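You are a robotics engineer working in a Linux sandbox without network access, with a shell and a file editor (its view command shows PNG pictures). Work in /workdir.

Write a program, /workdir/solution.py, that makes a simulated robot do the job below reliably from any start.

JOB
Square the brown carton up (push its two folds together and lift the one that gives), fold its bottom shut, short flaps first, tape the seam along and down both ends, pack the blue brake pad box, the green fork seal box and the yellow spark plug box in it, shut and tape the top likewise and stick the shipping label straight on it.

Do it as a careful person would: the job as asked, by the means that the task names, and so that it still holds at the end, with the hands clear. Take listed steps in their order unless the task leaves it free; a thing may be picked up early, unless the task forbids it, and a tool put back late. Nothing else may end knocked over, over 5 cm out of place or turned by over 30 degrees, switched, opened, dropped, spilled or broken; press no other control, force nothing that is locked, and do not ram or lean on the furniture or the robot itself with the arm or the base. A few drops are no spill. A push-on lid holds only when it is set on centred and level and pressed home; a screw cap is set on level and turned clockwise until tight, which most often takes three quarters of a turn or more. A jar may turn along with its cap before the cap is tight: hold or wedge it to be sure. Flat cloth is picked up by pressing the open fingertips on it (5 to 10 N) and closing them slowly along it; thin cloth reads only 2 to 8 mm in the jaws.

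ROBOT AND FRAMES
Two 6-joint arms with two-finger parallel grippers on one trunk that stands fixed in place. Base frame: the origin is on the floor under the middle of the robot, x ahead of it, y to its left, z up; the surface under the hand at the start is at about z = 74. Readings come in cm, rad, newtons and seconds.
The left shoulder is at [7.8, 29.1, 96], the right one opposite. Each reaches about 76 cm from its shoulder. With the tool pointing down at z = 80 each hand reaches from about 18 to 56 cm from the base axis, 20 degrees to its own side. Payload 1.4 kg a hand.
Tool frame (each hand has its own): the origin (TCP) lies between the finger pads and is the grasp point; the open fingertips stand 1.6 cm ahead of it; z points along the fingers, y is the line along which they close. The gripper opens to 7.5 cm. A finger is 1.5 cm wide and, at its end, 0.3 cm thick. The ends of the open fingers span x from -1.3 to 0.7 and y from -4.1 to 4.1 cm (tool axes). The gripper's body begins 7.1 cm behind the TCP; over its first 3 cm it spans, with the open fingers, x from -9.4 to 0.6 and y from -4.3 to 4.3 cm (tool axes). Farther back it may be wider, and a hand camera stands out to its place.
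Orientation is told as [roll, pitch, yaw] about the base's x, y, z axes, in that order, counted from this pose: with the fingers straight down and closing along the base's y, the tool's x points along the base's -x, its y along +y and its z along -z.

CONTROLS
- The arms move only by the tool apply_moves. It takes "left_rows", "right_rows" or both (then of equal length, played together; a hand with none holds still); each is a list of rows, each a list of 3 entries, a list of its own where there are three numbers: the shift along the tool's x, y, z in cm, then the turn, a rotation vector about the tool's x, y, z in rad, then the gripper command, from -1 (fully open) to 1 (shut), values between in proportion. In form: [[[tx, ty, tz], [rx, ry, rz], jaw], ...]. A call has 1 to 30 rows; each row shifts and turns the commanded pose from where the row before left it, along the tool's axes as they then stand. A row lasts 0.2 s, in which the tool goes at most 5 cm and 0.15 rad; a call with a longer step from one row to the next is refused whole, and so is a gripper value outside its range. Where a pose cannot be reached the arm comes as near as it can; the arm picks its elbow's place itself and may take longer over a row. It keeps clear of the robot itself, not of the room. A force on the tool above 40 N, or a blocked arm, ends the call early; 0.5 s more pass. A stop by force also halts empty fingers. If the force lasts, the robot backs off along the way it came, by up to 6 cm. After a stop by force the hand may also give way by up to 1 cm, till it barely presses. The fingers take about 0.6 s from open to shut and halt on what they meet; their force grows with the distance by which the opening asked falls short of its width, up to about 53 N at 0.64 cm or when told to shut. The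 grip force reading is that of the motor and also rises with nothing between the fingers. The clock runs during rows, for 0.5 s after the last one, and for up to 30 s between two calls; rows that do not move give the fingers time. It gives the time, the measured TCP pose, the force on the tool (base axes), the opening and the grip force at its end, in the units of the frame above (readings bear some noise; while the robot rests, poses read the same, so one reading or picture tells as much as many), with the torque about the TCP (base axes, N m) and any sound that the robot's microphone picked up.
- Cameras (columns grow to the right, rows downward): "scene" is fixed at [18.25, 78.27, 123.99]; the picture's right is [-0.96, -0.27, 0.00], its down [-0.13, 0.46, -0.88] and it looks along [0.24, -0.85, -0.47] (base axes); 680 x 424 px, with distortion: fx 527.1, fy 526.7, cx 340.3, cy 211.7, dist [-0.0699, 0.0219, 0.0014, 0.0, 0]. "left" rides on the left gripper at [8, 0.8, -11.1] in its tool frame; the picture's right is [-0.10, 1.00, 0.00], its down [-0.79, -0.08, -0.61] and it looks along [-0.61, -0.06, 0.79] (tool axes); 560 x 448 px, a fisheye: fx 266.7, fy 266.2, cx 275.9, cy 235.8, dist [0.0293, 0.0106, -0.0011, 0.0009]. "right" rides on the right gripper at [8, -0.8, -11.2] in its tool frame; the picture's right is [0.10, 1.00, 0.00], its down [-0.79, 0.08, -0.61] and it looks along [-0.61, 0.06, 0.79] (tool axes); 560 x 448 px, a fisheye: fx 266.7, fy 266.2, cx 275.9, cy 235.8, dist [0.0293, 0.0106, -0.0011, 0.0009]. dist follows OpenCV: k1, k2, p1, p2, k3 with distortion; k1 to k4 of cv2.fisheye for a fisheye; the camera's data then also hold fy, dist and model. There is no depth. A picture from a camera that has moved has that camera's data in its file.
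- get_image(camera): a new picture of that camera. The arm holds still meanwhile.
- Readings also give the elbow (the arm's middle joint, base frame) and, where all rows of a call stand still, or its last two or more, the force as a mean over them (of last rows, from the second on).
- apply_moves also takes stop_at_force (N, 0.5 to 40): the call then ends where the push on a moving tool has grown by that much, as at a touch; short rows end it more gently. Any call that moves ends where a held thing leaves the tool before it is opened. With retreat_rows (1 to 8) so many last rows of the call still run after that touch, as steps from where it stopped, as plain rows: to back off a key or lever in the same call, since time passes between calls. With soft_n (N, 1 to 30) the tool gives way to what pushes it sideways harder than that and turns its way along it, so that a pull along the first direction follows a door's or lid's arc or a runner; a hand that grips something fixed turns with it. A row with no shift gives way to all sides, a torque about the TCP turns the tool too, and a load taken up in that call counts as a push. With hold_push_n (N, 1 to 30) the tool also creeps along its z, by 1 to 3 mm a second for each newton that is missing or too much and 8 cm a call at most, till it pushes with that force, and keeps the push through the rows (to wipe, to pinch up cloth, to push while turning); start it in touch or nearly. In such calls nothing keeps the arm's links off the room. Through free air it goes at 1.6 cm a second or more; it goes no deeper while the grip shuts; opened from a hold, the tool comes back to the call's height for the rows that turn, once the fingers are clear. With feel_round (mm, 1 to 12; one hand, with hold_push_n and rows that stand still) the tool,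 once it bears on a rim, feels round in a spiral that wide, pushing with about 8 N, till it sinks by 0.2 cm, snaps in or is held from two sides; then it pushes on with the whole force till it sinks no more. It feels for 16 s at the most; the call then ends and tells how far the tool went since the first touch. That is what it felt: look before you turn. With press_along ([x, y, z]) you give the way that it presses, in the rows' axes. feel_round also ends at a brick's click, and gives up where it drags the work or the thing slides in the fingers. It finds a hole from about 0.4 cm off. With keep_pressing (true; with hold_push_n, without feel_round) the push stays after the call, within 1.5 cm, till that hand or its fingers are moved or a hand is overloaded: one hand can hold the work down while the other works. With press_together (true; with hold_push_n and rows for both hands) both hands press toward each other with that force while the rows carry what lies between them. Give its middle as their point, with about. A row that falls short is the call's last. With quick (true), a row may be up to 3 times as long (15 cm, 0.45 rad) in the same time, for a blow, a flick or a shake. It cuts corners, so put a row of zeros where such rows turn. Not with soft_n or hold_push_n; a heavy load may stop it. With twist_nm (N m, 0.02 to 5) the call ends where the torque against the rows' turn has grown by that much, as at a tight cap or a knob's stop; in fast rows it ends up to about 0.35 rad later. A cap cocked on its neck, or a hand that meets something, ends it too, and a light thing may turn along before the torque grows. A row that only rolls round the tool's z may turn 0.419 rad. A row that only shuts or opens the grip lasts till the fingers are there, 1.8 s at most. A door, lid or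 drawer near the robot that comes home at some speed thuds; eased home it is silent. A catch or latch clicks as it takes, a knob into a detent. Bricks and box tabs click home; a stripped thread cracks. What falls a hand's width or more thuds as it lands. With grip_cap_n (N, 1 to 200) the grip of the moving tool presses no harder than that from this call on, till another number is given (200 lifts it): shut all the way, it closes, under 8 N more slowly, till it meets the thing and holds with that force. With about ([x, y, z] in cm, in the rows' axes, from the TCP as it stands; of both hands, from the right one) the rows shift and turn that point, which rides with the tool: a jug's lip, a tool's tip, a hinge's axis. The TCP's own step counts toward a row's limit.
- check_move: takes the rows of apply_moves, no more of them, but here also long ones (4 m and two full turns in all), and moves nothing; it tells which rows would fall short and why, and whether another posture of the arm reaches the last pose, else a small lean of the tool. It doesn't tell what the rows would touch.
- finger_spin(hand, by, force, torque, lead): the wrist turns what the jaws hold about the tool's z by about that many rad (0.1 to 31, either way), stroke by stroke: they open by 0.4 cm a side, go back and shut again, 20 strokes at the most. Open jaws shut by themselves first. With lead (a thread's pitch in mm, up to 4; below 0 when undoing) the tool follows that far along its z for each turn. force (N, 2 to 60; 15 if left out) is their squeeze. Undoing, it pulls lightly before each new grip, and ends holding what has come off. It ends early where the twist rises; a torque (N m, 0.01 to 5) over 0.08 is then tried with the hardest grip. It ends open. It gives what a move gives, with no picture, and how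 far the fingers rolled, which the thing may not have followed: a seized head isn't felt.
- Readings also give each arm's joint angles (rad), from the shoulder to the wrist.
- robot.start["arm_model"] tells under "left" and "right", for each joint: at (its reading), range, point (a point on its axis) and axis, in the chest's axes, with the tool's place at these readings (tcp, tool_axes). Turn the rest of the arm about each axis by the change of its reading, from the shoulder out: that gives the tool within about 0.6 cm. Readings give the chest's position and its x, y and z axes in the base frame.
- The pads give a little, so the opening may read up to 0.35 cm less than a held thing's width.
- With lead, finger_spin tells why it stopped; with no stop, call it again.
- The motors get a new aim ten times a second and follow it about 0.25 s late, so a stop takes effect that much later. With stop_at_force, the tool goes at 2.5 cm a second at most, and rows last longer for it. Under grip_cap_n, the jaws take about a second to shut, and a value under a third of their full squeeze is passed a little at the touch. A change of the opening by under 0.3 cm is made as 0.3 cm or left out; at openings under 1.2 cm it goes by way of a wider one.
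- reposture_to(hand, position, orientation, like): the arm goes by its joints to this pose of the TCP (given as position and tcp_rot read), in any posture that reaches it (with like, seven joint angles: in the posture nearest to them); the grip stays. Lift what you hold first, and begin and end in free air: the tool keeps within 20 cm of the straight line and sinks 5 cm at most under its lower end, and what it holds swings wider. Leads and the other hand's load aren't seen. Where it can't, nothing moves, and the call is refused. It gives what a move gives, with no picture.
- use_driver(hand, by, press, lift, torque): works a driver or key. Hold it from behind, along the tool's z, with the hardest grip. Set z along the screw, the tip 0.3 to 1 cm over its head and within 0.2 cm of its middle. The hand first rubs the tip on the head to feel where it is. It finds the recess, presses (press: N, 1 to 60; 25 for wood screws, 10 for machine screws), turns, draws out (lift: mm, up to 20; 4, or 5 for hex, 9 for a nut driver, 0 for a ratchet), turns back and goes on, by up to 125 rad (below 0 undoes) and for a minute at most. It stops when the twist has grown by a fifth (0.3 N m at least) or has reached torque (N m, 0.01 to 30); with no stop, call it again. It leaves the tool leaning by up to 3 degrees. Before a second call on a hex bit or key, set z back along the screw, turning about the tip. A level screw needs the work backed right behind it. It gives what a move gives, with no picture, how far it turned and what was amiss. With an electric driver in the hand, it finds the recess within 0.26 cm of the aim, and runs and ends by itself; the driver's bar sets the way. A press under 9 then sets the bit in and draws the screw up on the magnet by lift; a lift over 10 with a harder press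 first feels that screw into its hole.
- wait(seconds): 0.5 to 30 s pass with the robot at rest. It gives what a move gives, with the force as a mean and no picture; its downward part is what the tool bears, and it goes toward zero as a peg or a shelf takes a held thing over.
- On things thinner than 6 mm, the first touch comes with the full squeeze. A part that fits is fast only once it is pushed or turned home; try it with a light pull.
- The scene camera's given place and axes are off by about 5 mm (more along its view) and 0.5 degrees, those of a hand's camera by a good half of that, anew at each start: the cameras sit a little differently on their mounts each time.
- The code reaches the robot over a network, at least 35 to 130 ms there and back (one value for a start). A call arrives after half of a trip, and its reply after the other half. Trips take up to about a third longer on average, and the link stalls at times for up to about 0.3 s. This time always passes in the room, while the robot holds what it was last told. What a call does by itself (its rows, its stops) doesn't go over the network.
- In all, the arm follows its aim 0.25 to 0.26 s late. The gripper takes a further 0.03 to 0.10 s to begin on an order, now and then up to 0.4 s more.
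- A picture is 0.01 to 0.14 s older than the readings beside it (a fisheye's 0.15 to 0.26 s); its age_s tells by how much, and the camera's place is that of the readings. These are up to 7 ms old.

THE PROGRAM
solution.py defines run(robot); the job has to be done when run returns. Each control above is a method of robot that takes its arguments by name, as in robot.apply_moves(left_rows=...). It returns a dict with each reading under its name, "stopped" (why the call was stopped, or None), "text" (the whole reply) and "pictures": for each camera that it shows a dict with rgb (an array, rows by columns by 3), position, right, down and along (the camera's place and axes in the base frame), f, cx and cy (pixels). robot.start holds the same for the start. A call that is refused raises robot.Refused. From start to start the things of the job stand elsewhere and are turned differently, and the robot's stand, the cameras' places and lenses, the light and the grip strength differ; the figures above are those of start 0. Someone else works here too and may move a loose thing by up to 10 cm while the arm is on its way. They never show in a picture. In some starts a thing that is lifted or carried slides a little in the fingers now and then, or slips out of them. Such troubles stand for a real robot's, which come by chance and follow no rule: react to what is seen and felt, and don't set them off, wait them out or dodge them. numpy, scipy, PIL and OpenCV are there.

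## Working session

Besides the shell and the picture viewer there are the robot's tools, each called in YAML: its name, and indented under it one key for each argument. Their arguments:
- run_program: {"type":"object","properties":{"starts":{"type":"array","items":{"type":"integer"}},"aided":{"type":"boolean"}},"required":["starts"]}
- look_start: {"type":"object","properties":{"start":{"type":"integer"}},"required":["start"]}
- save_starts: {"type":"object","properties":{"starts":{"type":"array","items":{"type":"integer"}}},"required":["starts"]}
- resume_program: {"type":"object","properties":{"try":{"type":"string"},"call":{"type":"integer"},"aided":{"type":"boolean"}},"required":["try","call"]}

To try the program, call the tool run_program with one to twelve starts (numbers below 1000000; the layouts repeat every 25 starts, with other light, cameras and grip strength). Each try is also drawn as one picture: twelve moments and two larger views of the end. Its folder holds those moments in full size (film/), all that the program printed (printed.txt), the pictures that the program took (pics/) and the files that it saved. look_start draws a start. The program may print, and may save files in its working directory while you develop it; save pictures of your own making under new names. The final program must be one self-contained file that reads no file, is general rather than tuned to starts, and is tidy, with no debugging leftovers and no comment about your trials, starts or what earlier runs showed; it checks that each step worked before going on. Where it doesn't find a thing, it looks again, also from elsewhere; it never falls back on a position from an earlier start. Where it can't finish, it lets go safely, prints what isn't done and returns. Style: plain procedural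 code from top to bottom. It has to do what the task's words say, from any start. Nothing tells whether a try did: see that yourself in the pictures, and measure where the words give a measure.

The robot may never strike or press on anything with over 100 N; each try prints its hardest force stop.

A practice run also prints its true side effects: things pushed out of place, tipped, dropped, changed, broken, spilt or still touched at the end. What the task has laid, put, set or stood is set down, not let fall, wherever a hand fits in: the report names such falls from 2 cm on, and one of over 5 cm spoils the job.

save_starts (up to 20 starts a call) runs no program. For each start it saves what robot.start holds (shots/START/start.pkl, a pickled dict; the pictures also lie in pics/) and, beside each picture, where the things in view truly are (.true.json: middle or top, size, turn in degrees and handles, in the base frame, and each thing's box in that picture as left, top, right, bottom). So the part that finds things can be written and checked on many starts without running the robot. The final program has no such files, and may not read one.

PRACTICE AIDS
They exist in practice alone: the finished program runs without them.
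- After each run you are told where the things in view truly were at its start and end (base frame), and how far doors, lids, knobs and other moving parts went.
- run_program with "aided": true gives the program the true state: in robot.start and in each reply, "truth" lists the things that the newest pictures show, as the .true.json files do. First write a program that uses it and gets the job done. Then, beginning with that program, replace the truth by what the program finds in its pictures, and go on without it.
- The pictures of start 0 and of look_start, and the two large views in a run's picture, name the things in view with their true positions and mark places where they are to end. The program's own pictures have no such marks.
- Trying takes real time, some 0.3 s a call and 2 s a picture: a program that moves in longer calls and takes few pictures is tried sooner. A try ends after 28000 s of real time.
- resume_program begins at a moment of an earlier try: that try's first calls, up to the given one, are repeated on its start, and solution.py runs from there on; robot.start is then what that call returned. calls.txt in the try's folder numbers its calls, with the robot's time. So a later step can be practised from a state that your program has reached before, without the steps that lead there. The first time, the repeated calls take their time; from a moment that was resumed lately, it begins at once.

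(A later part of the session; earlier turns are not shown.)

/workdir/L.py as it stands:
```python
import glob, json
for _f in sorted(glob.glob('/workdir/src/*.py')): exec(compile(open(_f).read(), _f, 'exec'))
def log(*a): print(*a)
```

```bash
cd /workdir && cat src/c_plan.py src/e_carton.py src/z_dev.py
```

```text
# ---------------------------------------------------------------- planning

ROBOT = [block((-15, 13), (-40, 40), (60, 89)), block((-8, 5), (-5, 5), (89, 170))]


def filled(parts, step):
    """Points all through convex sets of points."""
    points = np.vstack([np.linspace(a, b, int(norm(b - a) / 0.7) + 2) for part in parts for i, a in enumerate(part) for b in part[:i]])
    return points[np.unique(np.round(points / step), axis=0, return_index=True)[1]]


@functools.lru_cache(None)
def skin(gap):
    """Points all over the hand, in the tool's axes."""
    parts = hand_parts((np.zeros(3), np.eye(3)), gap)
    return np.vstack([filled(parts[:2], 1.3), filled(parts[2:], 2.0), *parts])


def figure(hand, goal, gap=None):
    """Points of the hand, its load and the arm; the thickness at each; the room wanted round each; the margin to the joints' limits."""
    q, margin = solve(hand, goal)
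    knees = fk(hand, q)[2]
    own = np.vstack([skin(round(S.gap[hand] if gap is None else gap, 1)), S.held[hand]])
    arm = np.vstack([np.linspace(knees[i], knees[i + 1], n) for i, n in ((1, 7), (2, 7), (3, 3))])
    wanted = np.r_[np.clip((1.6 - own[:, 2]) / 7, 0.25, 1.5), np.full(len(arm), 2.0)]
    wanted[len(own) - len(S.held[hand]):len(own)] = 1.0
    return np.vstack([goal[0] + own @ goal[1].T, arm]), np.r_[np.zeros(len(own)), np.full(len(arm), 4.0)], wanted, margin


def other(hand):
    return HANDS[hand == "left"]


def surroundings(*but):
    return ROBOT + [b for name, blocks in S.room.items() if name not in but for b in blocks]


def ease(hand, goal, blocks, gap=None, beside=None, touching=False):
    """How freely the arm stands at a pose: 1 or more is ample, below 0 it is out of reach or hits something."""
    points, thick, wanted, margin = figure(hand, goal, gap)
    if margin < 0.03:
        return (margin - 0.03) * 10 - 1
    keep = wanted > 0.25 if touching else wanted > 0
    points, thick, wanted = points[keep], thick[keep], wanted[keep]
    near = [b for b in blocks if norm(b[0] - goal[0]) < norm(b[2]) + 45]
    free = min(((clearance(points, near) - thick) / wanted).min(), (margin - 0.03) / 0.22)
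    if beside is not None:
        gaps = cdist(points[::2], beside[0][::2]) - thick[::2, None] - beside[1][::2]
        free = min(free, gaps.min() / 2.5)
    return free


def choose(judge, middle, spread, tries=400, dear=0.1):
    """The numbers near middle for which the worst of the eases that judge yields is best, and that ease."""
    middle, spread, rng = np.array(middle, float), np.array(spread, float), np.random.default_rng(0)
    best, worth, worst = middle, -np.inf, None
    for k in range(tries):
        noise = spread * rng.normal(size=middle.shape) * (k > 0)
        x = middle + noise if k < tries / 3 else best + noise * 0.08 ** (k / tries) * (rng.random(middle.shape) < 0.6)
        cost, low = dear * np.mean(((x - middle) / spread) ** 2), 1.0
        for value in judge(x) if low - cost > worth else ():
            low = min(low, value)
            if low - cost <= worth:
                break
        if low - cost > worth:
            best, worth, worst = x, low - cost, low
    return best, worst


def plan(what, pose_at, keys, blocks_at, seeds, spread, gap=None, least=-0.2):
    """Plan how one hand or both go through pose_at(hand, numbers, t), with numbers chosen at the keys of t, the first key first.
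    The search begins at each hand's seeds. Gives route(hand, t)."""
    hands, spread, blocks_at = list(seeds), np.array(spread, float), functools.lru_cache(None)(blocks_at)
    idle = figure(other(hands[0]), S.aim[other(hands[0])]) if len(hands) == 1 else None

    def judge(xs, t, who=hands):
        goals = [pose_at(h, x, t) for h, x in zip(who, xs)]
        for i, hand in enumerate(who):
            yield ease(hand, goals[i], blocks_at(t), gap, figure(who[0], goals[0], gap) if i else idle, touching=True)

    pools = [[choose(lambda x: judge([x], keys[0], [h]), seed, spread, 200)[0] for seed in seeds[h]] for h in hands]
    best = (-np.inf,)
    for first in sorted(itertools.product(*pools), key=lambda xs: -min(1, *judge(xs, keys[0])))[:4]:
        found, low = {}, 1.0
        for t in keys:
            near = min(found, key=lambda k: abs(k - t), default=t)
            start = found.get(near, np.array(first))
            found[t], value = choose(lambda xs: itertools.chain(judge(xs, t), judge((xs + start) / 2, (t + near) / 2)), start, spread / 2, 300)
            low = min(low, value)
        best = max(best, (low, found), key=lambda b: b[0])
        if low > 0.7:
            break
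    low, found = best
    log("plan", what, round(float(low), 2), *[f"{t:.0f}:{found[t].round().astype(int).tolist()}" for t in sorted(found)])
    if low < least:
        raise Trouble(f"there is no room to {what}")
    ts = sorted(found)
    return lambda hand, t: pose_at(hand, vec(*(np.interp(t, ts, c) for c in np.array([found[k][hands.index(hand)] for k in ts]).T)), t)


def leaning(x):
    """Tool axes from a tilt about x, a tilt about y and a heading."""
    return turn((x[0], x[1], 0)) @ tool(x[2])


def outward(hand, place, pitch, *more, spins=(0, 90, -90)):
    """Seeds for leaning that point a hand away from its shoulder."""
    yaw = heading(place - (6, 30 * side_of(hand), 0))
    return [vec(pitch * sin(yaw), -pitch * cos(yaw), yaw + spin, *more) for spin in spins]


def travel(hand, goal, gap=None):
    """Go through free air to a pose, round whatever stands in the way."""
    blocks, beside = surroundings(), figure(other(hand), S.aim[other(hand)])
    gaps = {S.gap[hand], S.gap[hand] if gap is None else gap}
    q0, q1 = solve(hand, S.aim[hand])[0], solve(hand, goal)[0]
    free = lambda q: min(ease(hand, calibrated(hand, q, S.cal[hand]), blocks, g, beside) for g in gaps)
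    e0, e1 = free(q0), free(q1)

    def clear(a, b):
        n = int(np.abs(b - a).max() / 0.06) + 2
        for t in sorted(np.arange(1, n) / n, key=lambda t: (t * 7.3) % 1):
            q = a + (b - a) * t
            if free(q) < min(1.2, e0 - 0.05 + 3 * np.abs(q - q0).max(), e1 - 0.05 + 3 * np.abs(q - q1).max()):
                return False
        return True

    rng, trees = np.random.default_rng(0), ([[q0]], [[q1]])
    way = [q0, q1] if clear(q0, q1) else None
    for k in range(1500 * (way is None)):
        mine, theirs = trees[k % 2], trees[1 - k % 2]
        branch = mine[rng.integers(len(mine))]
        q = branch[-1] + rng.normal(size=6) * vec(0.2, 0.3, 0.25, 0.3, 0.3, 0.5) * rng.uniform(0.3, 1.6)
        if np.all((q > LIMITS[:, 0] + 0.1) & (q < LIMITS[:, 1] - 0.1)) and q[2] > CRANK + 0.3 and free(q) > 1.2 and clear(branch[-1], q):
            mine.append(branch + [q])
            near = min(theirs, key=lambda b: norm(b[-1] - q))
            if clear(q, near[-1]):
                way = (mine[-1] + near[::-1])[::1 - 2 * (k % 2)]
                break
    if way is None:
        raise Trouble(f"the {hand} hand finds no free way")
    i = 1
    while i < len(way) - 1:
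        i += 1 if not clear(way[i - 1], way[i + 1]) else 0 * len(way.pop(i))
    path = [calibrated(hand, q, S.cal[hand]) for a, b in zip(way, way[1:])
            for q in np.linspace(a, b, int(np.abs(b - a).max() / 0.075) + 3)[1:]]
    return play({hand: path + [goal]}, gap=None if gap is None else {hand: gap})


def foremost(normal, R, gap=0.0):
    """The point of the fingertips that first meets a face (tool axes)."""
    corners = TIP + np.array([(x, y * (gap / 2 + 0.3), 0) for x in (-0.8, 0.8) for y in (-1, 1)])
    heights = corners @ R.T @ normal
    weights = np.exp((heights.min() - heights) / 0.15)
    return weights @ corners / weights.sum()


def fingertips(place, normal, R, gap=0.0):
    """The pose in which the fingertips touch a face at a place."""
    return at(place, R, foremost(normal, R, gap))


# ---------------------------------------------------------------- handling the carton

def standing(x, y, yaw, height):
    """The carton's pose with its x up, its length along the heading yaw and its middle this far over the bench."""
    along = vec(cos(yaw), sin(yaw), 0)
    return vec(x, y, TABLE + height), np.column_stack([EZ, along, np.cross(EZ, along)])


def tip_over(start, end, shape, force=8.0):
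    """Clamp the carton's end walls between the hands and take it from one pose to another, a quarter turn about its length.
    It is clamped over its middle as it is to stand, so that its own weight turns it the same way as the hands do."""
    up = end[1].T @ EZ
    pivot = up * (3.3 if abs(up[0]) > 0.5 else 5.0)

    def lifted(t):
        place = between(start, end, t)
        low = min(c[2] - np.abs(A[2]) @ s for c, A, s in panels(place, *shape))
        return shifted(place, EZ * (TABLE + 1.0 - low))

    places = [start] + [lifted(t) for t in np.linspace(0, 1, 21)] + [end]
    share = np.r_[0, np.linspace(0, 1, 21), 1]

    def normal(hand, k):
        return places[k][1][:, 1] * side_of(hand) * np.sign(start[1][1, 1])

    def pose_at(hand, x, k, off=0.0):
        s, n = side_of(hand), normal(hand, k)
        R = tool(heading(s * n) - 90, x[0] + (x[1] - x[0]) * share[k], x[2], -s * x[3])
        return fingertips(within(places[k], *pivot) + n * (LONG / 2 + BOARD + off), n, R, OPEN)

    routes, fixed = {}, surroundings("carton")
    for hand in HANDS:
        def judge(x):
            yield (x[0] - x[1]) / 60
            for k, off in ((-1, 3), (0, 3), (-1, 0), (0, 0), (11, 0), (5, 0), (17, 0)):
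                yield ease(hand, pose_at(hand, x, k, off), fixed + panels(places[k], *shape), OPEN, touching=True)
        routes[hand] = functools.partial(pose_at, hand, choose(judge, (70, -10, 0, 25), (15, 20, 15, 10))[0])
    squeeze = lambda k, f: {h: -f * normal(h, k) + 0.5 * EZ * (k not in (0, -1)) for h in HANDS}
    for hand in HANDS:
        travel(hand, routes[hand](0, 3), OPEN)
        S.push[hand] = (np.zeros(3), foremost(normal(hand, 0), S.aim[hand][1], OPEN))
    move(v=1, **{h: routes[h](0, 0.6) for h in HANDS})
    settle(*HANDS)
    move(v=0.3, n=4, **{h: routes[h](0) for h in HANDS}, push=squeeze(0, force)); th('clamp')
    play({h: line(routes[h](0), routes[h](1), 2) + [routes[h](k) for k in range(2, 12)] for h in HANDS}, squeeze(11, force)); th('half')
    play({h: [routes[h](k) for k in range(12, 22)] for h in HANDS}, squeeze(-2, force)); th('turned')
    move(v=0.3, **{h: routes[h](-1) for h in HANDS}, push=squeeze(-1, force)); th('down')
    move(n=4, **{h: routes[h](-1, 0.4) for h in HANDS}, push=squeeze(-1, 0))
    move(v=1, **{h: routes[h](-1, 3) for h in HANDS}); th('free')
    S.room["carton"] = panels(end, *shape)


def fold_pair(place, shape, flaps, limit, seconds, force):
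    """Fold two facing upper flaps at once, one with each hand, hold them there to crease them, and let go."""
    square, lower, upper = shape

    def blocks(angle):
        return panels(place, square, lower, [angle if k in flaps.values() else a for k, a in enumerate(upper)])

    def face(hand, angle, aside=0.0):
        c, A, _ = blocks(angle)[3 * flaps[hand] + 2]
        return c + A @ vec(6.2 - FLAP / 2, aside, -BOARD / 2), -A[:, 2]

    def pose_at(hand, x, angle):
        return fingertips(*face(hand, angle, np.clip(x[3], -4.5, 4.5) * np.clip((angle - 45) / 45, 0, 1)), leaning(x))

    fixed = surroundings("carton")
    route = plan("fold the flaps", pose_at, (limit, 0.7 * limit, 0.35 * limit, -18), lambda a: fixed + blocks(max(a, 0)),
                 {h: outward(h, place[0], 25, 0) for h in HANDS}, (20, 20, 35, 2), 0)
    for hand in HANDS:
        travel(hand, route(hand, -18), 0)
        S.push[hand] = (np.zeros(3), TIP)
    settle(*HANDS); th('ready')
    stops = np.linspace(-18, limit, 4)
    for a, b in zip(stops, stops[1:]):
        play({h: [route(h, t) for t in np.linspace(a, b, 11)[1:]] for h in HANDS},
             {h: -force * min(1, b / 70) * face(h, b)[1] for h in HANDS}); th('a%d' % b)
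    S.last = S.robot.wait(seconds=seconds); th('held')
    play({h: [route(h, t) for t in np.linspace(limit, limit - 100, 16)[1:]] for h in HANDS}, {h: np.zeros(3) for h in HANDS}); th('free')


# ---- development helpers
import pickle, base64
np.set_printoptions(precision=2, suppress=True, linewidth=190)


def log(*a):
    with open('log.txt', 'a') as f:
        print(*a, file=f)


class Counter:
    def __init__(s, robot, n=0):
        s.r, s.n, s.start, s.Refused = robot, n, robot.start, robot.Refused
    def __getattr__(s, k):
        f = getattr(s.r, k)
        def g(*a, **kw):
            s.n += 1
            return f(*a, **kw)
        return g


def log_reply():
    t = [l for l in S.last['text'].split('\n') if not re.match(r'(left_|right_|time|chest|truth|left joints allow|right joints allow)', l) and l.strip()]
    t = [l for l in t if not l.startswith('stops so far')]
    if t or S.last['stopped']:
        log('   !!', getattr(S.robot, 'n', ''), S.last['stopped'] or '', ' | '.join(t)[:420])


def truth(reply=None):
    return {t["name"].replace('brown carton ', ''): t for t in (reply or S.last).get("truth", [])}


def th(tag, hands=HANDS, point=TIP):
    T = truth()
    c = T.get('brown carton') or dict(centre=0, yaw=0, tilt=0)
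    ab = lambda k: ''.join(w[0] for w in k.split())[:2]
    log(f'{tag:7s}#{getattr(S.robot, "n", "")}', c['centre'], c['yaw'], c['tilt'], ' '.join(f"{ab(k)}={t['now']:.0f}" for k, t in sorted(T.items(), key=lambda k: k[0].split()[::-1]) if 'now' in t and abs(t['now']) > 0.6 and k not in ('back wall',) and not (k == 'right wall' and 'left wall' in T)),
        *[f"{h[0].upper()}{where(h, point).round(1)} e{(where(h, point) - S.aim[h][0] - S.aim[h][1] @ point).round(1)} F{np.round(S.last[h + '_contact_force']).astype(int)} g{opening(h):.1f}" for h in hands])
    return (T.get('left wall') or T.get('right wall') or {}).get('now')


def checkpoint(name, **extra):
    st = {k: v for k, v in vars(S).items() if not k.startswith('__') and k not in ('robot', 'last')}
    pickle.dump((S.robot.n, st, extra), open(f'ck_{name}.pkl', 'wb'))
    log('checkpoint', name, 'call', S.robot.n)


def restore(robot):
    n, st, extra = pickle.loads(base64.b64decode(CHECKPOINT))
    for k, v in st.items():
        setattr(S, k, v)
    S.robot, S.last = Counter(robot, n), robot.start
    return extra


def shot(name, tag):
    cam = look(name)
    pickle.dump({k: v for k, v in cam.items() if k not in ('tint',)} | {'free': cam['free'].astype(np.uint8), 'hand': {h: pose(h) for h in HANDS}, 'white': S.white.get(name), 'truth': truth()}, open(f'p_{tag}.pkl', 'wb'))
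    cv2.imwrite(f'p_{tag}.png', cam['rgb'][:, :, ::-1])
    return cam
```

```bash
cd /workdir && cat src/c_see.py src/d_cal.py; cat dev/e13.py dev/room1.py dev/g.py dev/e8.py dev/e12.py
```

```text
# ---------------------------------------------------------------- seeing

TABLE = 74.0
CARD = vec(0.19, -0.29)     # the carton's colour: logs of red and of blue over green, beside the bench's


def project(cam, points):
    c = (np.atleast_2d(points) - cam["position"]) @ cam["axes"]
    k = cam["dist"]
    if cam["fisheye"]:
        r = np.hypot(c[:, 0], c[:, 1]) + 1e-9
        t = np.arctan2(r, c[:, 2])
        g = np.minimum(t * (1 + k[0] * t**2 + k[1] * t**4 + k[2] * t**6 + k[3] * t**8), 4) / r
        x, y = c[:, 0] * g, c[:, 1] * g
    else:
        a, b = (c[:, :2] / np.maximum(c[:, 2:], 1.0)).T
        r2 = np.minimum(a * a + b * b, 1.5)
        g = 1 + k[0] * r2 + k[1] * r2**2 + k[4] * r2**3
        x, y = a * g + 2 * k[2] * a * b + k[3] * (r2 + 2 * a * a), b * g + k[2] * (r2 + 2 * b * b) + 2 * k[3] * a * b
    return np.column_stack([cam["f"] * x + cam["cx"], cam["fy"] * y + cam["cy"]])


def rays(cam, px):
    px = np.atleast_2d(np.asarray(px, float))
    x, y = (px[:, 0] - cam["cx"]) / cam["f"], (px[:, 1] - cam["cy"]) / cam["fy"]
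    k = cam["dist"]
    if cam["fisheye"]:
        t = r = np.hypot(x, y) + 1e-9
        for _ in range(8):
            t = r / (1 + k[0] * t**2 + k[1] * t**4 + k[2] * t**6 + k[3] * t**8)
        c = np.column_stack([np.sin(t) * x / r, np.sin(t) * y / r, np.cos(t)])
    else:
        a, b = x, y
        for _ in range(8):
            r2 = a * a + b * b
            g = 1 + k[0] * r2 + k[1] * r2**2 + k[4] * r2**3
            a, b = (x - 2 * k[2] * a * b - k[3] * (r2 + 2 * a * a)) / g, (y - k[2] * (r2 + 2 * b * b) - 2 * k[3] * a * b) / g
        c = unit(np.column_stack([a, b, np.ones_like(a)]))
    return c @ cam["axes"].T


def sample(image, px):
    """The image's values at pixels (any shape by 2); 0 outside it."""
    flat = np.asarray(px, np.float32).reshape(-1, 2)
    rows = np.resize(flat, (len(flat) // 1000 + 1, 1000, 2))
    return cv2.remap(image, rows, None, cv2.INTER_LINEAR).reshape(-1, *image.shape[2:])[:len(flat)].reshape(px.shape[:-1] + image.shape[2:])


def placed(cam, cal, goal=None):
    """The picture with its camera where a calibration puts it (or where it would be with the tool at goal)."""
    p, R = goal or (calibrated(cam["name"], cam["joints"], cal) if cam["name"] in HANDS else (np.zeros(3), np.eye(3)))
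    return dict(cam, position=p + R @ (cam["mount"][0] + cal[12:15]), axes=R @ turn(cal[15:18]) @ cam["mount"][1])


def develop(name, picture):
    """A picture with its camera's true place, its colours beside the bench's, and where the robot does not hide the room."""
    axes = Rotation.from_matrix(np.column_stack([picture[k] for k in ("right", "down", "along")])).as_matrix()
    p, R = reading(name) if name in HANDS else (np.zeros(3), np.eye(3))
    cam = dict(picture, name=name, fisheye=picture.get("model") == "fisheye", mount=(R.T @ (picture["position"] - p), R.T @ axes),
               joints=joints(name) if name in HANDS else None)
    cam = placed(cam, S.cal[name])
    rgb = picture["rgb"].astype(np.float32)
    free = np.ones(rgb.shape[:2], np.uint8)
    for hand in HANDS:
        own = hand == name
        parts = hand_parts(pose(hand), opening(hand))
        for part in parts[:4] if own else parts + arm_parts(hand):
            dense = (part[:, None] + (part[None] - part[:, None]) * np.linspace(0, 0.5, 4)[:, None, None, None]).reshape(-1, 3)
            dense = dense[unit(dense - cam["position"]) @ cam["axes"][:, 2] > 0.1]
            if len(dense):
                cv2.fillConvexPoly(free, cv2.convexHull(project(cam, dense).clip(-3000, 3000).astype(np.int32)), 0)
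    if cam["fisheye"]:
        v, u = np.indices(free.shape)
        free[np.hypot(u - cam["cx"], v - cam["cy"]) > 1.13 * cam["f"]] = 0
    cam["free"] = cv2.erode(free, np.ones((5, 5), np.uint8), borderValue=0).astype(np.float32)
    tint = np.log((rgb[..., [0, 2]] + 10) / (rgb[..., [1]] + 10))
    grey = (rgb[..., 1] > 110) & (rgb.max(2) < 252) & (norm(tint - (0.03, -0.07), axis=2) < 0.17) & (free > 0)
    if grey.sum() > 2000:
        S.white[name] = np.median(tint[grey], axis=0)
    cam["tint"] = tint - S.white.get(name, np.zeros(2, np.float32))
    return cam


def look(name):
    return develop(name, S.robot.get_image(camera=name)["pictures"][name])


def likeness(cam, colour):
    """1 where the picture has this colour, falling to 0 at the bench's grey and as far off in any other way."""
    d = cam["tint"] - np.float32(colour)
    way = unit(colour).astype(np.float32)
    return np.clip(1 - np.hypot(d @ way, 1.5 * (d @ (way[::-1] * np.float32((1, -1))))) / norm(colour), 0, 0.8).astype(np.float32) / 0.8


def edge_samples(blocks, step):
    """Points on the blocks' edges: block number, place in half sizes, and the axis that the edge runs along."""
    out = []
    for k, (_, _, s) in enumerate(blocks):
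        for i in np.flatnonzero(s > 0.6):
            for t in np.linspace(-1, 1, int(2 * s[i] / step) + 3)[1:-1]:
                out += [(k, *np.roll((t, a, b), i), i) for a in (-1, 1) for b in (-1, 1)]
    out = np.array(out)
    return out[:, 0].astype(int), out[:, 1:4], out[:, 4].astype(int)


def edge_points(blocks, samples):
    k, u, i = samples
    c, A, s = (np.array(part) for part in zip(*blocks))
    return c[k] + np.einsum("nij,nj->ni", A[k], u * s[k]), A[k, :, i]


def outline(cam, blocks, points, tangents, hiding=()):
    """Which edge points lie on the blocks' visible outline, with their pixels and outward normals."""
    px = project(cam, points)
    n = unit((project(cam, points + 0.05 * tangents) - px)[:, ::-1] * (1, -1) + 1e-9)
    toward = points - cam["position"]
    i = np.flatnonzero((sample(cam["free"], px) > 0.9) & (unit(toward) @ cam["axes"][:, 2] > 0.2)
                       & (depth(cam["position"], unit(toward), hiding) > norm(toward, axis=1)))
    hit = [np.isfinite(depth(cam["position"], rays(cam, px[i] + k * n[i]), blocks)) for k in (-2.5, -0.08, 0.08, 2.5)]
    way = 1 * (hit[0] & hit[1] & ~hit[2] & ~hit[3]) - 1 * (~hit[0] & ~hit[1] & hit[2] & hit[3])
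    i, way = i[way != 0], way[way != 0]
    return i, px[i], n[i] * way[:, None]


def find_steps(cam, field, px, n, reach):
    """How far along the normals the field falls most, and by how much."""
    s = np.arange(-reach - 3, reach + 3.01, 0.5)
    spots = px[:, None] + s[None, :, None] * n[:, None]
    along = (n[:, ::-1] * (1, -1))[:, None]
    profile = sum(sample(field, spots + k * along) for k in (-1, 0, 1)) / 3
    fall = cv2.filter2D(profile, -1, np.float32([[1, 2, 3, 3, 2, 0, -2, -3, -3, -2, -1]]) / 11) * (sample(cam["free"], spots) > 0.9)
    fall, s = fall[:, 5:-5], s[5:-5]
    k = (fall * (1 - 0.3 * (s / reach) ** 2))[:, 1:-1].argmax(1) + 1
    a, b, c = (fall[np.arange(len(k)), k + d] for d in (-1, 0, 1))
    return s[k] + 0.5 * np.clip((c - a) / (2 * np.maximum(2 * b - a - c, 1e-6)), -1, 1), b


def fit(build, x, prior, spread, fields, reaches=(12, 12, 7, 4, 3, 3), step=1.2, hiding=()):
    """Fit build(x) = (blocks, pictures) to the outlines in the fields. Gives x, and each picture's share of outline met."""
    x, spread = np.array(x, float), np.asarray(spread, float)
    samples = edge_samples(build(x)[0], step)
    for reach in reaches:
        blocks, cams = build(x)
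        points, tangents = edge_points(blocks, samples)
        found, shares = [], []
        for cam, field in zip(cams, fields):
            i, px, n = outline(cam, blocks, points, tangents, hiding)
            off, height = find_steps(cam, field, px, n, reach) if len(i) else (np.zeros(0), np.zeros(0))
            good = height > 0.25
            found.append((i[good], px[good], n[good], off[good]))
            shares.append(np.sum(good & (np.abs(off) < 1.6)) / max(len(i), 12))
        slopes = []
        for d in np.diag(spread * 1e-3):
            blocks, cams = build(x + d)
            points = edge_points(blocks, samples)[0]
            slopes.append(np.concatenate([((project(cam, points[i]) - px) * n).sum(1) for cam, (i, px, n, _) in zip(cams, found)]) / 1e-3)
        J, off = np.array(slopes).T, np.concatenate([f[3] for f in found])
        dx, scale = np.zeros(len(x)), max(0.8, reach / 3)
        for _ in range(4):
            w = 1 / (1 + ((off - J @ dx) / scale) ** 2) ** 2 / scale**2
            dx = np.linalg.solve(J.T @ (w[:, None] * J) + np.eye(len(x)), J.T @ (w * off) + (prior - x) / spread)
        x = x + dx * spread
    return x, np.array(shares)


def plan_view(cams, fields, z, box=(15, 85, -85, 50), cell=0.5):
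    """The fields seen from above on a level plane: the grid's x and y, their mean and where anything was seen."""
    X, Y = np.meshgrid(np.arange(*box[:2], cell), np.arange(*box[2:], cell), indexing="ij")
    points = np.column_stack([X.ravel(), Y.ravel(), np.full(X.size, z)])
    total, seen = np.zeros(X.size), np.zeros(X.size)
    for cam, field in zip(cams, fields):
        px = project(cam, points)
        w = sample(cam["free"], px) * (unit(points - cam["position"]) @ cam["axes"][:, 2] > 0.2)
        total, seen = total + w * sample(field, px), seen + w
    return X, Y, (total / np.maximum(seen, 1e-3)).reshape(X.shape), seen.reshape(X.shape) > 0.5


def best_rectangle(view, size, yaws, rim=2.0):
    """Middle, heading and score (1: perfect) of the rectangle that is most like the field inside and least round it."""
    X, Y, value, seen = view
    cell, evidence = X[1, 0] - X[0, 0], np.where(seen, 2 * value - 1, 0).astype(np.float32)
    r = int((norm(size) / 2 + rim) / cell) + 1
    u, v = np.mgrid[-r:r + 1, -r:r + 1] * cell
    best = (-np.inf,)
    for yaw in yaws:
        out = np.maximum(np.abs(u * cos(yaw) + v * sin(yaw)) - size[0] / 2, np.abs(v * cos(yaw) - u * sin(yaw)) - size[1] / 2)
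        kernel = 1.0 * (out < 0) - 1.0 * ((out > 0) & (out < rim))
        score = cv2.filter2D(evidence, -1, np.float32(kernel / np.abs(kernel).sum()), borderType=cv2.BORDER_CONSTANT)
        k = np.unravel_index(score.argmax(), score.shape)
        best = max(best, (score[k], X[k], Y[k], yaw))
    return vec(*best[1:]), best[0]


# ---------------------------------------------------------------- the carton

LONG, WIDE, BOARD, FLAP = 22.0, 15.0, 0.35, 7.5


def panels(place, square, bottom=(0, 0, 0, 0), top=(0, 0, 0, 0)):
    """Blocks of the front, left, back and right wall, each followed by its bottom and its top flap.
    The carton's x runs from its bottom to its top, its y along the front wall, its z toward the back wall."""
    lean = WIDE * vec(0, -cos(square), sin(square))
    a, b = (LONG * EY - lean) / 2, (-LONG * EY - lean) / 2
    ring, out = [b, a, a + lean, b + lean, b], []
    for i in range(4):
        along = unit(ring[i + 1] - ring[i])
        inward = vec(0, -along[2], along[1])
        middle = (ring[i] + ring[i + 1] - BOARD * inward) / 2
        half, hinge = (WIDE / 2, 4.7) if i % 2 else (LONG / 2, 5.1)
        out.append((middle, np.column_stack([EX, along, inward]), vec(hinge, half, BOARD / 2)))
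        for end, angle in ((-1, bottom[i]), (1, top[i])):
            u, n = end * EX * cos(angle) + inward * sin(angle), end * inward * cos(angle) - EX * sin(angle)
            out.append((middle + end * hinge * EX + u * FLAP / 2, np.column_stack([u, along, n]), vec(FLAP / 2, half - 0.3, BOARD / 2)))
    return [(place[0] + place[1] @ c, place[1] @ A, s) for c, A, s in out]


def lying(x, y, yaw, square):
    """The carton's pose when it lies on its front wall, whose middle is at x, y."""
    R = rot(EZ, yaw)
    return vec(x, y, TABLE + BOARD) + R @ vec(0, -cos(square), sin(square)) * WIDE / 2, R


# ---------------------------------------------------------------- calibration

PARK = {"left": (vec(27, 36, 100), tool(15, 15)), "right": (vec(27, -44, 100), tool(-25, 15))}
ARM_SPREAD = np.r_[[0.8] * 3, [0.3] * 3, [2.5] * 6, [0.25] * 3, [0.35] * 3]


def spot_flat_carton(cams):
    """x, y and heading of the flat carton's front wall, roughly."""
    view = plan_view(cams, [likeness(cam, CARD) for cam in cams], TABLE + 0.8)
    (x, y, yaw), score = best_rectangle(view, (25, 37), range(-40, 41, 4))
    log("flat carton", x, y, yaw, round(float(score), 2))
    return vec(x - 7.5 * sin(yaw), y + 7.5 * cos(yaw), yaw) if score > 0.3 else None


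def survey_poses(hand, cam, flat, count):
    """Tool poses, as unlike each other as can be, from which the hand's camera sees the whole flat carton."""
    rng = np.random.default_rng(0)
    middle, R = lying(*flat, 2)
    rim = middle + np.array([(a * 12.6, b * 18.5, 0) for a in (-1, 0, 1) for b in (-1, -0.5, 0, 0.5, 1) if max(abs(a), abs(b)) == 1]) @ R.T
    options = []
    for _ in range(2500):
        goal = (vec(rng.uniform(26, middle[0] + 10), middle[1] + rng.uniform(-22, 22), rng.uniform(89, 103)),
                tool(rng.uniform(-60, 45) if hand == "left" else rng.uniform(-45, 60), rng.uniform(-10, 50), rng.uniform(-70, 70), rng.uniform(-40, 40)))
        q, margin = solve(hand, goal)
        if margin > 0.2 and q[2] < 2.4 and sample(cam["free"], project(placed(cam, S.cal[hand], goal), rim)).mean() > 0.8:
            options.append((q * (2, 2, 2, 1, 1, 0.6), goal))
    if len(options) < count:
        raise Trouble("the carton cannot be seen from within reach")
    chosen = [0]
    while len(chosen) < count:
        chosen.append(int(np.argmax([min(norm(q - options[k][0]) for k in chosen) for q, _ in options])))
    order, q = [], solve(hand, S.aim[hand])[0] * (2, 2, 2, 1, 1, 0.6)
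    while chosen:
        k = min(chosen, key=lambda k: norm(options[k][0] - q))
        chosen.remove(k)
        q = options[k][0]
        order.append(options[k][1])
    return order


def fit_cameras(cams, flat):
    """Fit the carton's place and the errors of the cameras and of the arms that bear them. Gives the place and the shares met."""
    names = sorted({cam["name"] for cam in cams})
    fields = [likeness(cam, CARD) for cam in cams]
    free = {name: np.arange(12 * (name == "scene"), 18) for name in names}
    ends = np.cumsum([3] + [len(free[name]) for name in names])

    def cal(x, name):
        full, k = np.zeros(18), names.index(name)
        full[free[name]] = x[ends[k]:ends[k + 1]]
        return full

    def build(x):
        return panels(lying(*x[:3], 2), 2), [placed(cam, cal(x, cam["name"])) for cam in cams]

    prior = np.concatenate([flat] + [np.zeros(6) if name == "scene" else np.r_[0, 0, 0, 0, -1.0, np.zeros(13)] for name in names])
    spread = np.concatenate([(5, 5, 5)] + [np.full(6, 0.55) if name == "scene" else ARM_SPREAD for name in names])
    x = np.concatenate([flat] + [S.cal[name][free[name]] for name in names])
    x, shares = fit(build, x, prior, spread, fields, (40, 40, 25, 15, 8, 5, 3, 3), step=1.5)
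    log("calibration", x[:3], shares)
    return x[:3], {name: cal(x, name) for name in names}, shares


def calibrate():
    """Learn where the hands truly are from views of the flat carton. Gives the carton's place."""
    first = [develop(name, S.last["pictures"][name]) for name in HANDS]
    flat = spot_flat_carton(first + [develop("scene", S.last["pictures"]["scene"])])
    for attempt in range(3):
        swing(**PARK)
        if flat is None or attempt:
            flat = spot_flat_carton([look(name) for name in S.cal])
        if flat is None:
            continue
        cams = [look("scene")]
        for hand, cam in zip(HANDS, first):
            for goal in survey_poses(hand, cam, flat, 10):
                swing(**{hand: goal})
                stay(hand)
                cams.append(look(hand))
            swing(**{hand: PARK[hand]})
        flat, cal, shares = fit_cameras(cams, flat)
        if np.sum(shares[1:] < 0.6) <= 1:
            for name in cal:
                q = solve(name, S.aim[name])[0] if name in HANDS else None
                S.cal[name] = cal[name]
                if name in HANDS:
                    S.aim[name] = calibrated(name, q, cal[name])
            return flat
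    raise Trouble("the flat carton was not found")

def run(robot):
    restore(robot)
    pl = standing(41.6, -16.7, 112.7, 12.6); shape = (97, (0,) * 4, (0,) * 4)
    S.room['carton'] = panels(pl, *shape)
    fold_pair(pl, shape, dict(left=1, right=3), 135, 8, 3.0)
    shape = (92, (0,) * 4, (0, 90, 0, 90)); S.room['carton'] = panels(pl, *shape)
    checkpoint('short')
    shot('scene', 'a')

def room1():
    B = lambda c, yaw, size: (vec(*c) + (-0.2, -0.5, 0), rot(EZ, yaw), vec(*size) / 2)
    S.room.update(table=[block((30, 100), (-80, 40), (60, TABLE))], card=[block((72, 90), (-45, 20), (74, 97))],
                  tray=[B((45.4, 17.8, 75.6), -99, (24, 16, 3.2))], feeder=[B((62.5, 13, 77.7), -90, (12, 14, 7.5))], gun=[B((53.5, -53.1, 76.9), -22, (30.7, 12.5, 5.8))])
    for h in HANDS: S.held.setdefault(h, np.zeros((0, 3)))

GRIP = (vec(-19.5, 3.2, 0), tool(0, 20))
def intool(*a):
    return GRIP[1].T @ (vec(*a) - GRIP[0])
def tp(g):
    return g[0] + g[1] @ GRIP[0], g[1] @ GRIP[1]
def rep(tag, hands=('right',)):
    th(tag, hands, intool(0, 0, 0))
    for k, t in truth().items():
        if ('tape' in k or 'strip' in k) and 'gun' not in k: log('     ', {a: b for a, b in t.items() if a not in ('box', 'handles')})
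def take_gun_1():
    G = rot(EZ, -22); O = vec(53.3, -53.6, 76.9) - G @ vec(-14.07, 5.03, 0)
    swing(right=tp((O + 14 * EZ, G)), gap=dict(right=OPEN))
    move(v=2, right=tp((O + 4 * EZ, G))); settle('right')
    move(v=1, right=tp((O, G))); settle('right')
    stay('right', n=5, gap=dict(right=0)); stay('right')
    S.load['right'] = (4.5, intool(-13, 4.5, 0)); S.push['right'] = (np.zeros(3), intool(0, 0, 0))
    move(v=2, right=tp((O + 6 * EZ, G)))

def run(robot):
    flat = restore(robot)['flat']
    Rc = rot(EZ, flat[2])
    W = lambda x, y, z: vec(*flat[:2], TABLE) + Rc @ vec(x, y, z)
    g, x = 1.3, -2
    RL, PL = Rc @ tool(0, 15, 0, -30), vec(0.6, -0.3, 1.6)
    RR, PR = Rc @ tool(0, 8, 0, 30), vec(0.6, g / 2 + 0.3, 1.6)
    zl, zr = 0.6 * sin(28), (0.6 + g) * sin(30)
    A = lambda y, z=zl: at(W(x, y, z), RL, PL)
    swing(left=A(12, 12), right=at(W(x, -27, 12), RR, PR), gap=dict(left=0, right=g))
    move(v=2, left=A(12, 2), right=at(W(x, -27, 2.5), RR, PR)); settle(*HANDS)
    move(v=0.4, left=A(12), right=at(W(x, -27, zr), RR, PR), push=dict(left=(0, 0, -4), right=(0, 0, -2.5)))
    move(v=0.3, left=A(11.2), right=at(W(x, -26.1, zr), RR, PR), push=dict(left=(0, -5, -4), right=(0, 5, -2.5))); th('in')
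    move(n=4, left=A(11.2), right=at(W(x, -26.1, zr + 0.2), RR, PR), push=dict(left=(0, -14, -5), right=(0, 14, 0.4))); th('F')
    arc = lambda a: at(W(x, -11.1 - 15 * cos(a), zr - 0.52 + 15 * sin(a)), RR, PR)
    def force(a, F):
        return F * Rc @ unit(vec(0, 22 + 15 * cos(a), -15 * sin(a))) - 0.5 * EZ
    move(n=5, left=A(11.2), right=arc(8), push=dict(left=(0, -20, -5), right=(0, 20, 0.6))); th('a8')
    a0 = 8
    for a, F in ((18, 18), (32, 13), (48, 9), (62, 6)):
        f = force(a, F)
        play(dict(left=[A(11.2)], right=[arc(t) for t in np.linspace(a0, a, 7)[1:]]), push=dict(left=(0, -f[1], -5), right=f)); th('a%d' % a); a0 = a
    g = 3.0
    def nest(a, r=15.2, dy=0):
        return at(W(-1, dy - 11.0 - r * cos(a), 0.5 + r * sin(a)), Rc @ rot(EX, min(50, 90 - a / 2)) @ tool(0, 28), vec(0.0, 0, 1.6 - g / 2 / math.tan(rad(a / 2))))
    move(n=8, right=nest(65), gap=dict(right=g), push=dict(right=(0, 3, -3))); th('nest')
    play(dict(left=[A(11.2 - 13 * t) for t in np.linspace(0, 1, 14)[1:]], right=[nest(65 + 10 * t, dy=-13 * t) for t in np.linspace(0, 1, 14)[1:]]), push=dict(left=(0, -8, -2), right=(0, 1, -4))); th('slid')
    flat[:2] = vec(*truth()['brown carton']['centre'][:2]) + (-0.2, -0.5)
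    def sweep(a0, a1, F):
        n = int(abs(a1 - a0) / 3) + 1
        play(dict(right=[nest(a) for a in np.linspace(a0, a1, n + 1)[1:]]), push=dict(right=(0, F * cos(a1) + 2 * sin(a1), -F * sin(a1) + 2 * cos(a1)))); th('a%d' % a1, ['right'])
    sweep(75, 78, 10)
    p, R = S.aim['left']
    move(n=3, left=(p + vec(0, 2, 3), R), push=dict(left=(0, 0, 0)))
    move(left=(p + vec(-4, 25, 22), R)); th('left')
    checkpoint('a90', flat=flat)
    sweep(78, 95, 10)
    sweep(95, 125, 8); sweep(125, 138, 5); sweep(138, 146, 5)
    b = 146
    play(dict(right=[nest(t, 15.2 + 0.06 * (b - t)) for t in np.linspace(b, b - 60, 20)]), push=dict(right=(0, 0, 0))); th('back', ['right'])
    move(right=nest(b - 60, 25)); th('free', ['right'])
    checkpoint('sq', flat=flat)

def run(robot):
    restore(robot); room1()
    pl = lying(49.1, -12.1, -1, 88); shape = (88, (0,) * 4, (0,) * 4)
    S.room['carton'] = panels(pl, *shape)
    end = (vec(42, -17, TABLE + 12.6), rot(EZ, 20) @ rot(EY, 90))
    tip_over(pl, end, shape)
    for h in HANDS: travel(h, PARK[h], OPEN)
    checkpoint('stand')
    for c in S.cal: shot(c, c)
    th('end')
```

```bash
cd /workdir && ls runs | tail -5; ls runs/042*; ls runs/042*/film; cat runs/042*/log.txt; cat last.sh mont.py crop.py dry.py
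```

```text
038_start1
039_start1
040_start1
041_start1
042_start1
calls.txt
ck_short.pkl
film
film.png
log.txt
p_a.pkl
p_a.png
pics
printed.txt
solution.py
00_182s.png
01_192s.png
02_192s.png
03_202s.png
04_216s.png
05_228s.png
06_228s.png
07_241s.png
08_256s.png
09_256s.png
10_256s.png
11_256s.png
plan fold the flaps 0.86 -18:[[-29, -8, -69, 0], [33, -13, 22, -2]] 47:[[-29, -8, -70, 0], [33, -12, 23, -2]] 94:[[-28, -6, -70, 0], [33, -12, 23, -2]] 135:[[-25, 2, -69, 1], [24, -8, 14, -3]]
ready  #110 [34.4, -18.3, 86.6] -67.0 90 fb=1 ft=1 lt=1 lw=83 L[36.6 -3.6 96.8] e[0.  0.1 0.1] F[-3  3 -1] g0.0 R[ 46.2 -29.5  97.1] e[ 0.  -0.1  0.3] F[ 2  0 -1] g0.0
a33    #111 [31.2, -18.3, 86.6] -42.0 90 bb=-3 fb=-4 lb=10 rb=9 lt=1 lw=56 L[37.3 -8.2 95.9] e[-0.7  0.7 -0.3] F[-6  6 -1] g0.0 R[ 46.2 -24.   97. ] e[ 0.5 -0.1  0.3] F[ 4 -3  1] g0.0
a84    #112 [34.1, -15.9, 86.6] -27.0 90 bb=-5 fb=-7 lb=8 rb=2 bt=-2 ft=-1 lw=19 L[ 38.6 -13.1  95.1] e[-0.5 -0.1  2.6] F[-3  4 10] g0.0 R[ 43.1 -21.6  91.9] e[ 0.1 -0.3 -0.6] F[ 4 -3  0] g0.0
a135   #113 [34.9, -17.9, 86.6] -15.0 90 fb=-1 lb=2 rb=1 lt=1 lw=14 L[ 37.1 -12.7  90.1] e[-0.3 -0.9  2.7] F[-1  0 12] g0.0 R[ 42.3 -22.8  87.6] e[0.3 0.4 0.4] F[-3  0  6] g0.0
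held   #114 [34.9, -17.9, 86.6] -15.0 90 fb=-1 lb=2 rb=1 lt=1 lw=14 L[ 37.  -12.6  90. ] e[-0.4 -0.8  2.7] F[-1  0 12] g0.0 R[ 42.4 -22.8  87.6] e[0.3 0.3 0.4] F[-4  1  5] g0.0
free   #115 [41.7, -24.5, 88.1] 10.0 98 bb=1 lb=1 rb=1 lt=1 lw=46 L[37.6 -8.7 95.9] e[-0.4  0.3 -0.1] F[ 2 -2  2] g0.0 R[ 45.6 -23.4  96.6] e[-0.   0.4 -0. ] F[-4  1 -2] g0.0
checkpoint short call 115
#!/bin/bash
ls -d /workdir/runs/* | sort | tail -1
import sys,cv2,glob,numpy as np
# mont.py out cols scale files...
out,cols,sc=sys.argv[1],int(sys.argv[2]),float(sys.argv[3])
import os
if os.path.exists(out): os.remove(out)
fs=sys.argv[4:]
ims=[]
for f in fs:
    im=cv2.imread(f)
    im=cv2.resize(im,None,fx=sc,fy=sc,interpolation=cv2.INTER_CUBIC if sc>1 else cv2.INTER_AREA)
    cv2.putText(im,f.split('/')[-1][:-4],(3,14),0,0.5,(0,255,0),1)
    ims.append(im)
H=max(i.shape[0] for i in ims);W=max(i.shape[1] for i in ims)
rows=(len(ims)+cols-1)//cols
M=np.zeros((rows*H,cols*W,3),np.uint8)
for k,im in enumerate(ims):
    M[k//cols*H:k//cols*H+im.shape[0],k%cols*W:k%cols*W+im.shape[1]]=im
cv2.imwrite(out,M)
import sys,cv2,os,numpy as np,pickle
from L import *
# crop.py out cols scale x,y,z halfpx files(pkl)...
out,cols,sc=sys.argv[1],int(sys.argv[2]),float(sys.argv[3]); P=vec(*map(float,sys.argv[4].split(','))); h=int(sys.argv[5])
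if os.path.exists(out): os.remove(out)
ims=[]
for f in sys.argv[6:]:
    cam=pickle.load(open(f,'rb')); u,v=project(cam,P)[0]
    im=cv2.getRectSubPix(np.ascontiguousarray(cam['rgb'][:,:,::-1]),(2*h,2*h),(float(u),float(v)))
    im=cv2.resize(im,None,fx=sc,fy=sc,interpolation=cv2.INTER_CUBIC)
    cv2.putText(im,f.split('/')[-1][2:-4],(3,14),0,0.5,(0,255,0),1); ims.append(im)
H,W=ims[0].shape[:2]; M=np.zeros(((len(ims)+cols-1)//cols*H,cols*W,3),np.uint8)
for k,im in enumerate(ims): M[k//cols*H:k//cols*H+H,k%cols*W:k%cols*W+W]=im
cv2.imwrite(out,M)
"""dry.py [start]: run solution.py on an ideal kinematic stand-in, to catch typos and reach errors"""
import sys, pickle, json, runpy, os, base64, numpy as np, traceback
from scipy.spatial.transform import Rotation
os.makedirs('/tmp/dry', exist_ok=True)
G = {}
exec(compile(open('/workdir/solution.py').read(), '/workdir/solution.py', 'exec'), G)
class Robot:
    class Refused(Exception): pass
    def __init__(s, k):
        s.start = pickle.load(open(f'/workdir/shots/{k % 25}/start.pkl', 'rb'))
        T = {}
        for c in ('scene', 'left', 'right'):
            for t in json.load(open(f'/workdir/shots/{k % 25}/pics/000_{c}.true.json'))['things']: T[t['name']] = t
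        s.start['truth'] = list(T.values())
        s.r = {k: v for k, v in s.start.items() if k != 'pictures'}
        s.P = {h: G['reading'](h, s.r) for h in ('left', 'right')}
        s.P0 = dict(s.P)
        if 'CHECKPOINT' in G:
            s.P = dict(pickle.loads(base64.b64decode(G['CHECKPOINT']))[1]['cmd'])
            for h in s.P: s.put(h); s.start.update(s.r)
        s.n = 0
    def put(s, h):
        p, R = s.P[h]
        s.r[h + '_position'], s.r[h + '_tcp_rot'] = p, Rotation.from_matrix(R @ G['DOWN']).as_euler('xyz')
    def apply_moves(s, left_rows=None, right_rows=None, **k):
        s.n += 1
        for h, rows in (('left', left_rows), ('right', right_rows)):
            if rows is None: continue
            assert 1 <= len(rows) <= 30
            p, R = s.P[h]
            for t, w, j in rows:
                assert np.linalg.norm(t) <= 5 and np.linalg.norm(w) <= 0.15 and -1 <= j <= 1, (t, w, j)
                p, R = p + R @ np.array(t), R @ Rotation.from_rotvec(w).as_matrix()
            s.P[h] = p, R; s.put(h)
            s.r[h + '_finger_gap'] = (1 - j) * 3.75
        s.r['time'] += 0.5 + 0.2 * len(left_rows or right_rows)
        s.r['text'] = ''
        return dict(s.r)
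    def wait(s, seconds): return dict(s.r)
    def get_image(s, camera):
        return dict(pictures={camera: s.start['pictures'][camera]})
def fake_calibrate():
    G['swing'](**G['PARK']); T = G['truth'](); c = T.get('brown carton') or T['left top flap']
    return np.array([*c['centre'][:2], 0.0]) - (0 if 'size' in c else np.array([8.5, 3.5, 0]))
G['calibrate'] = fake_calibrate
_pose = G['pose']
G['pose'] = lambda h: G['S'].aim.get(h) or _pose(h)
os.chdir('/tmp/dry')
for k in (sys.argv[1:] or ['0']):
    if os.path.exists('log.txt'): os.remove('log.txt')
    r = Robot(int(k)); G['S'].aim.clear()
    try:
        G['run'](r); print(k, 'dry ok', r.n, 'calls', round(r.r['time']), 's')
    except Exception as e:
        tb = traceback.extract_tb(e.__traceback__)
        print(k, 'FAIL', repr(e), [(t.lineno, t.line[:130]) for t in (tb[1:3] + tb[-1:])])
        os.system('grep -A3 REACH log.txt | cut -c1-250')
```

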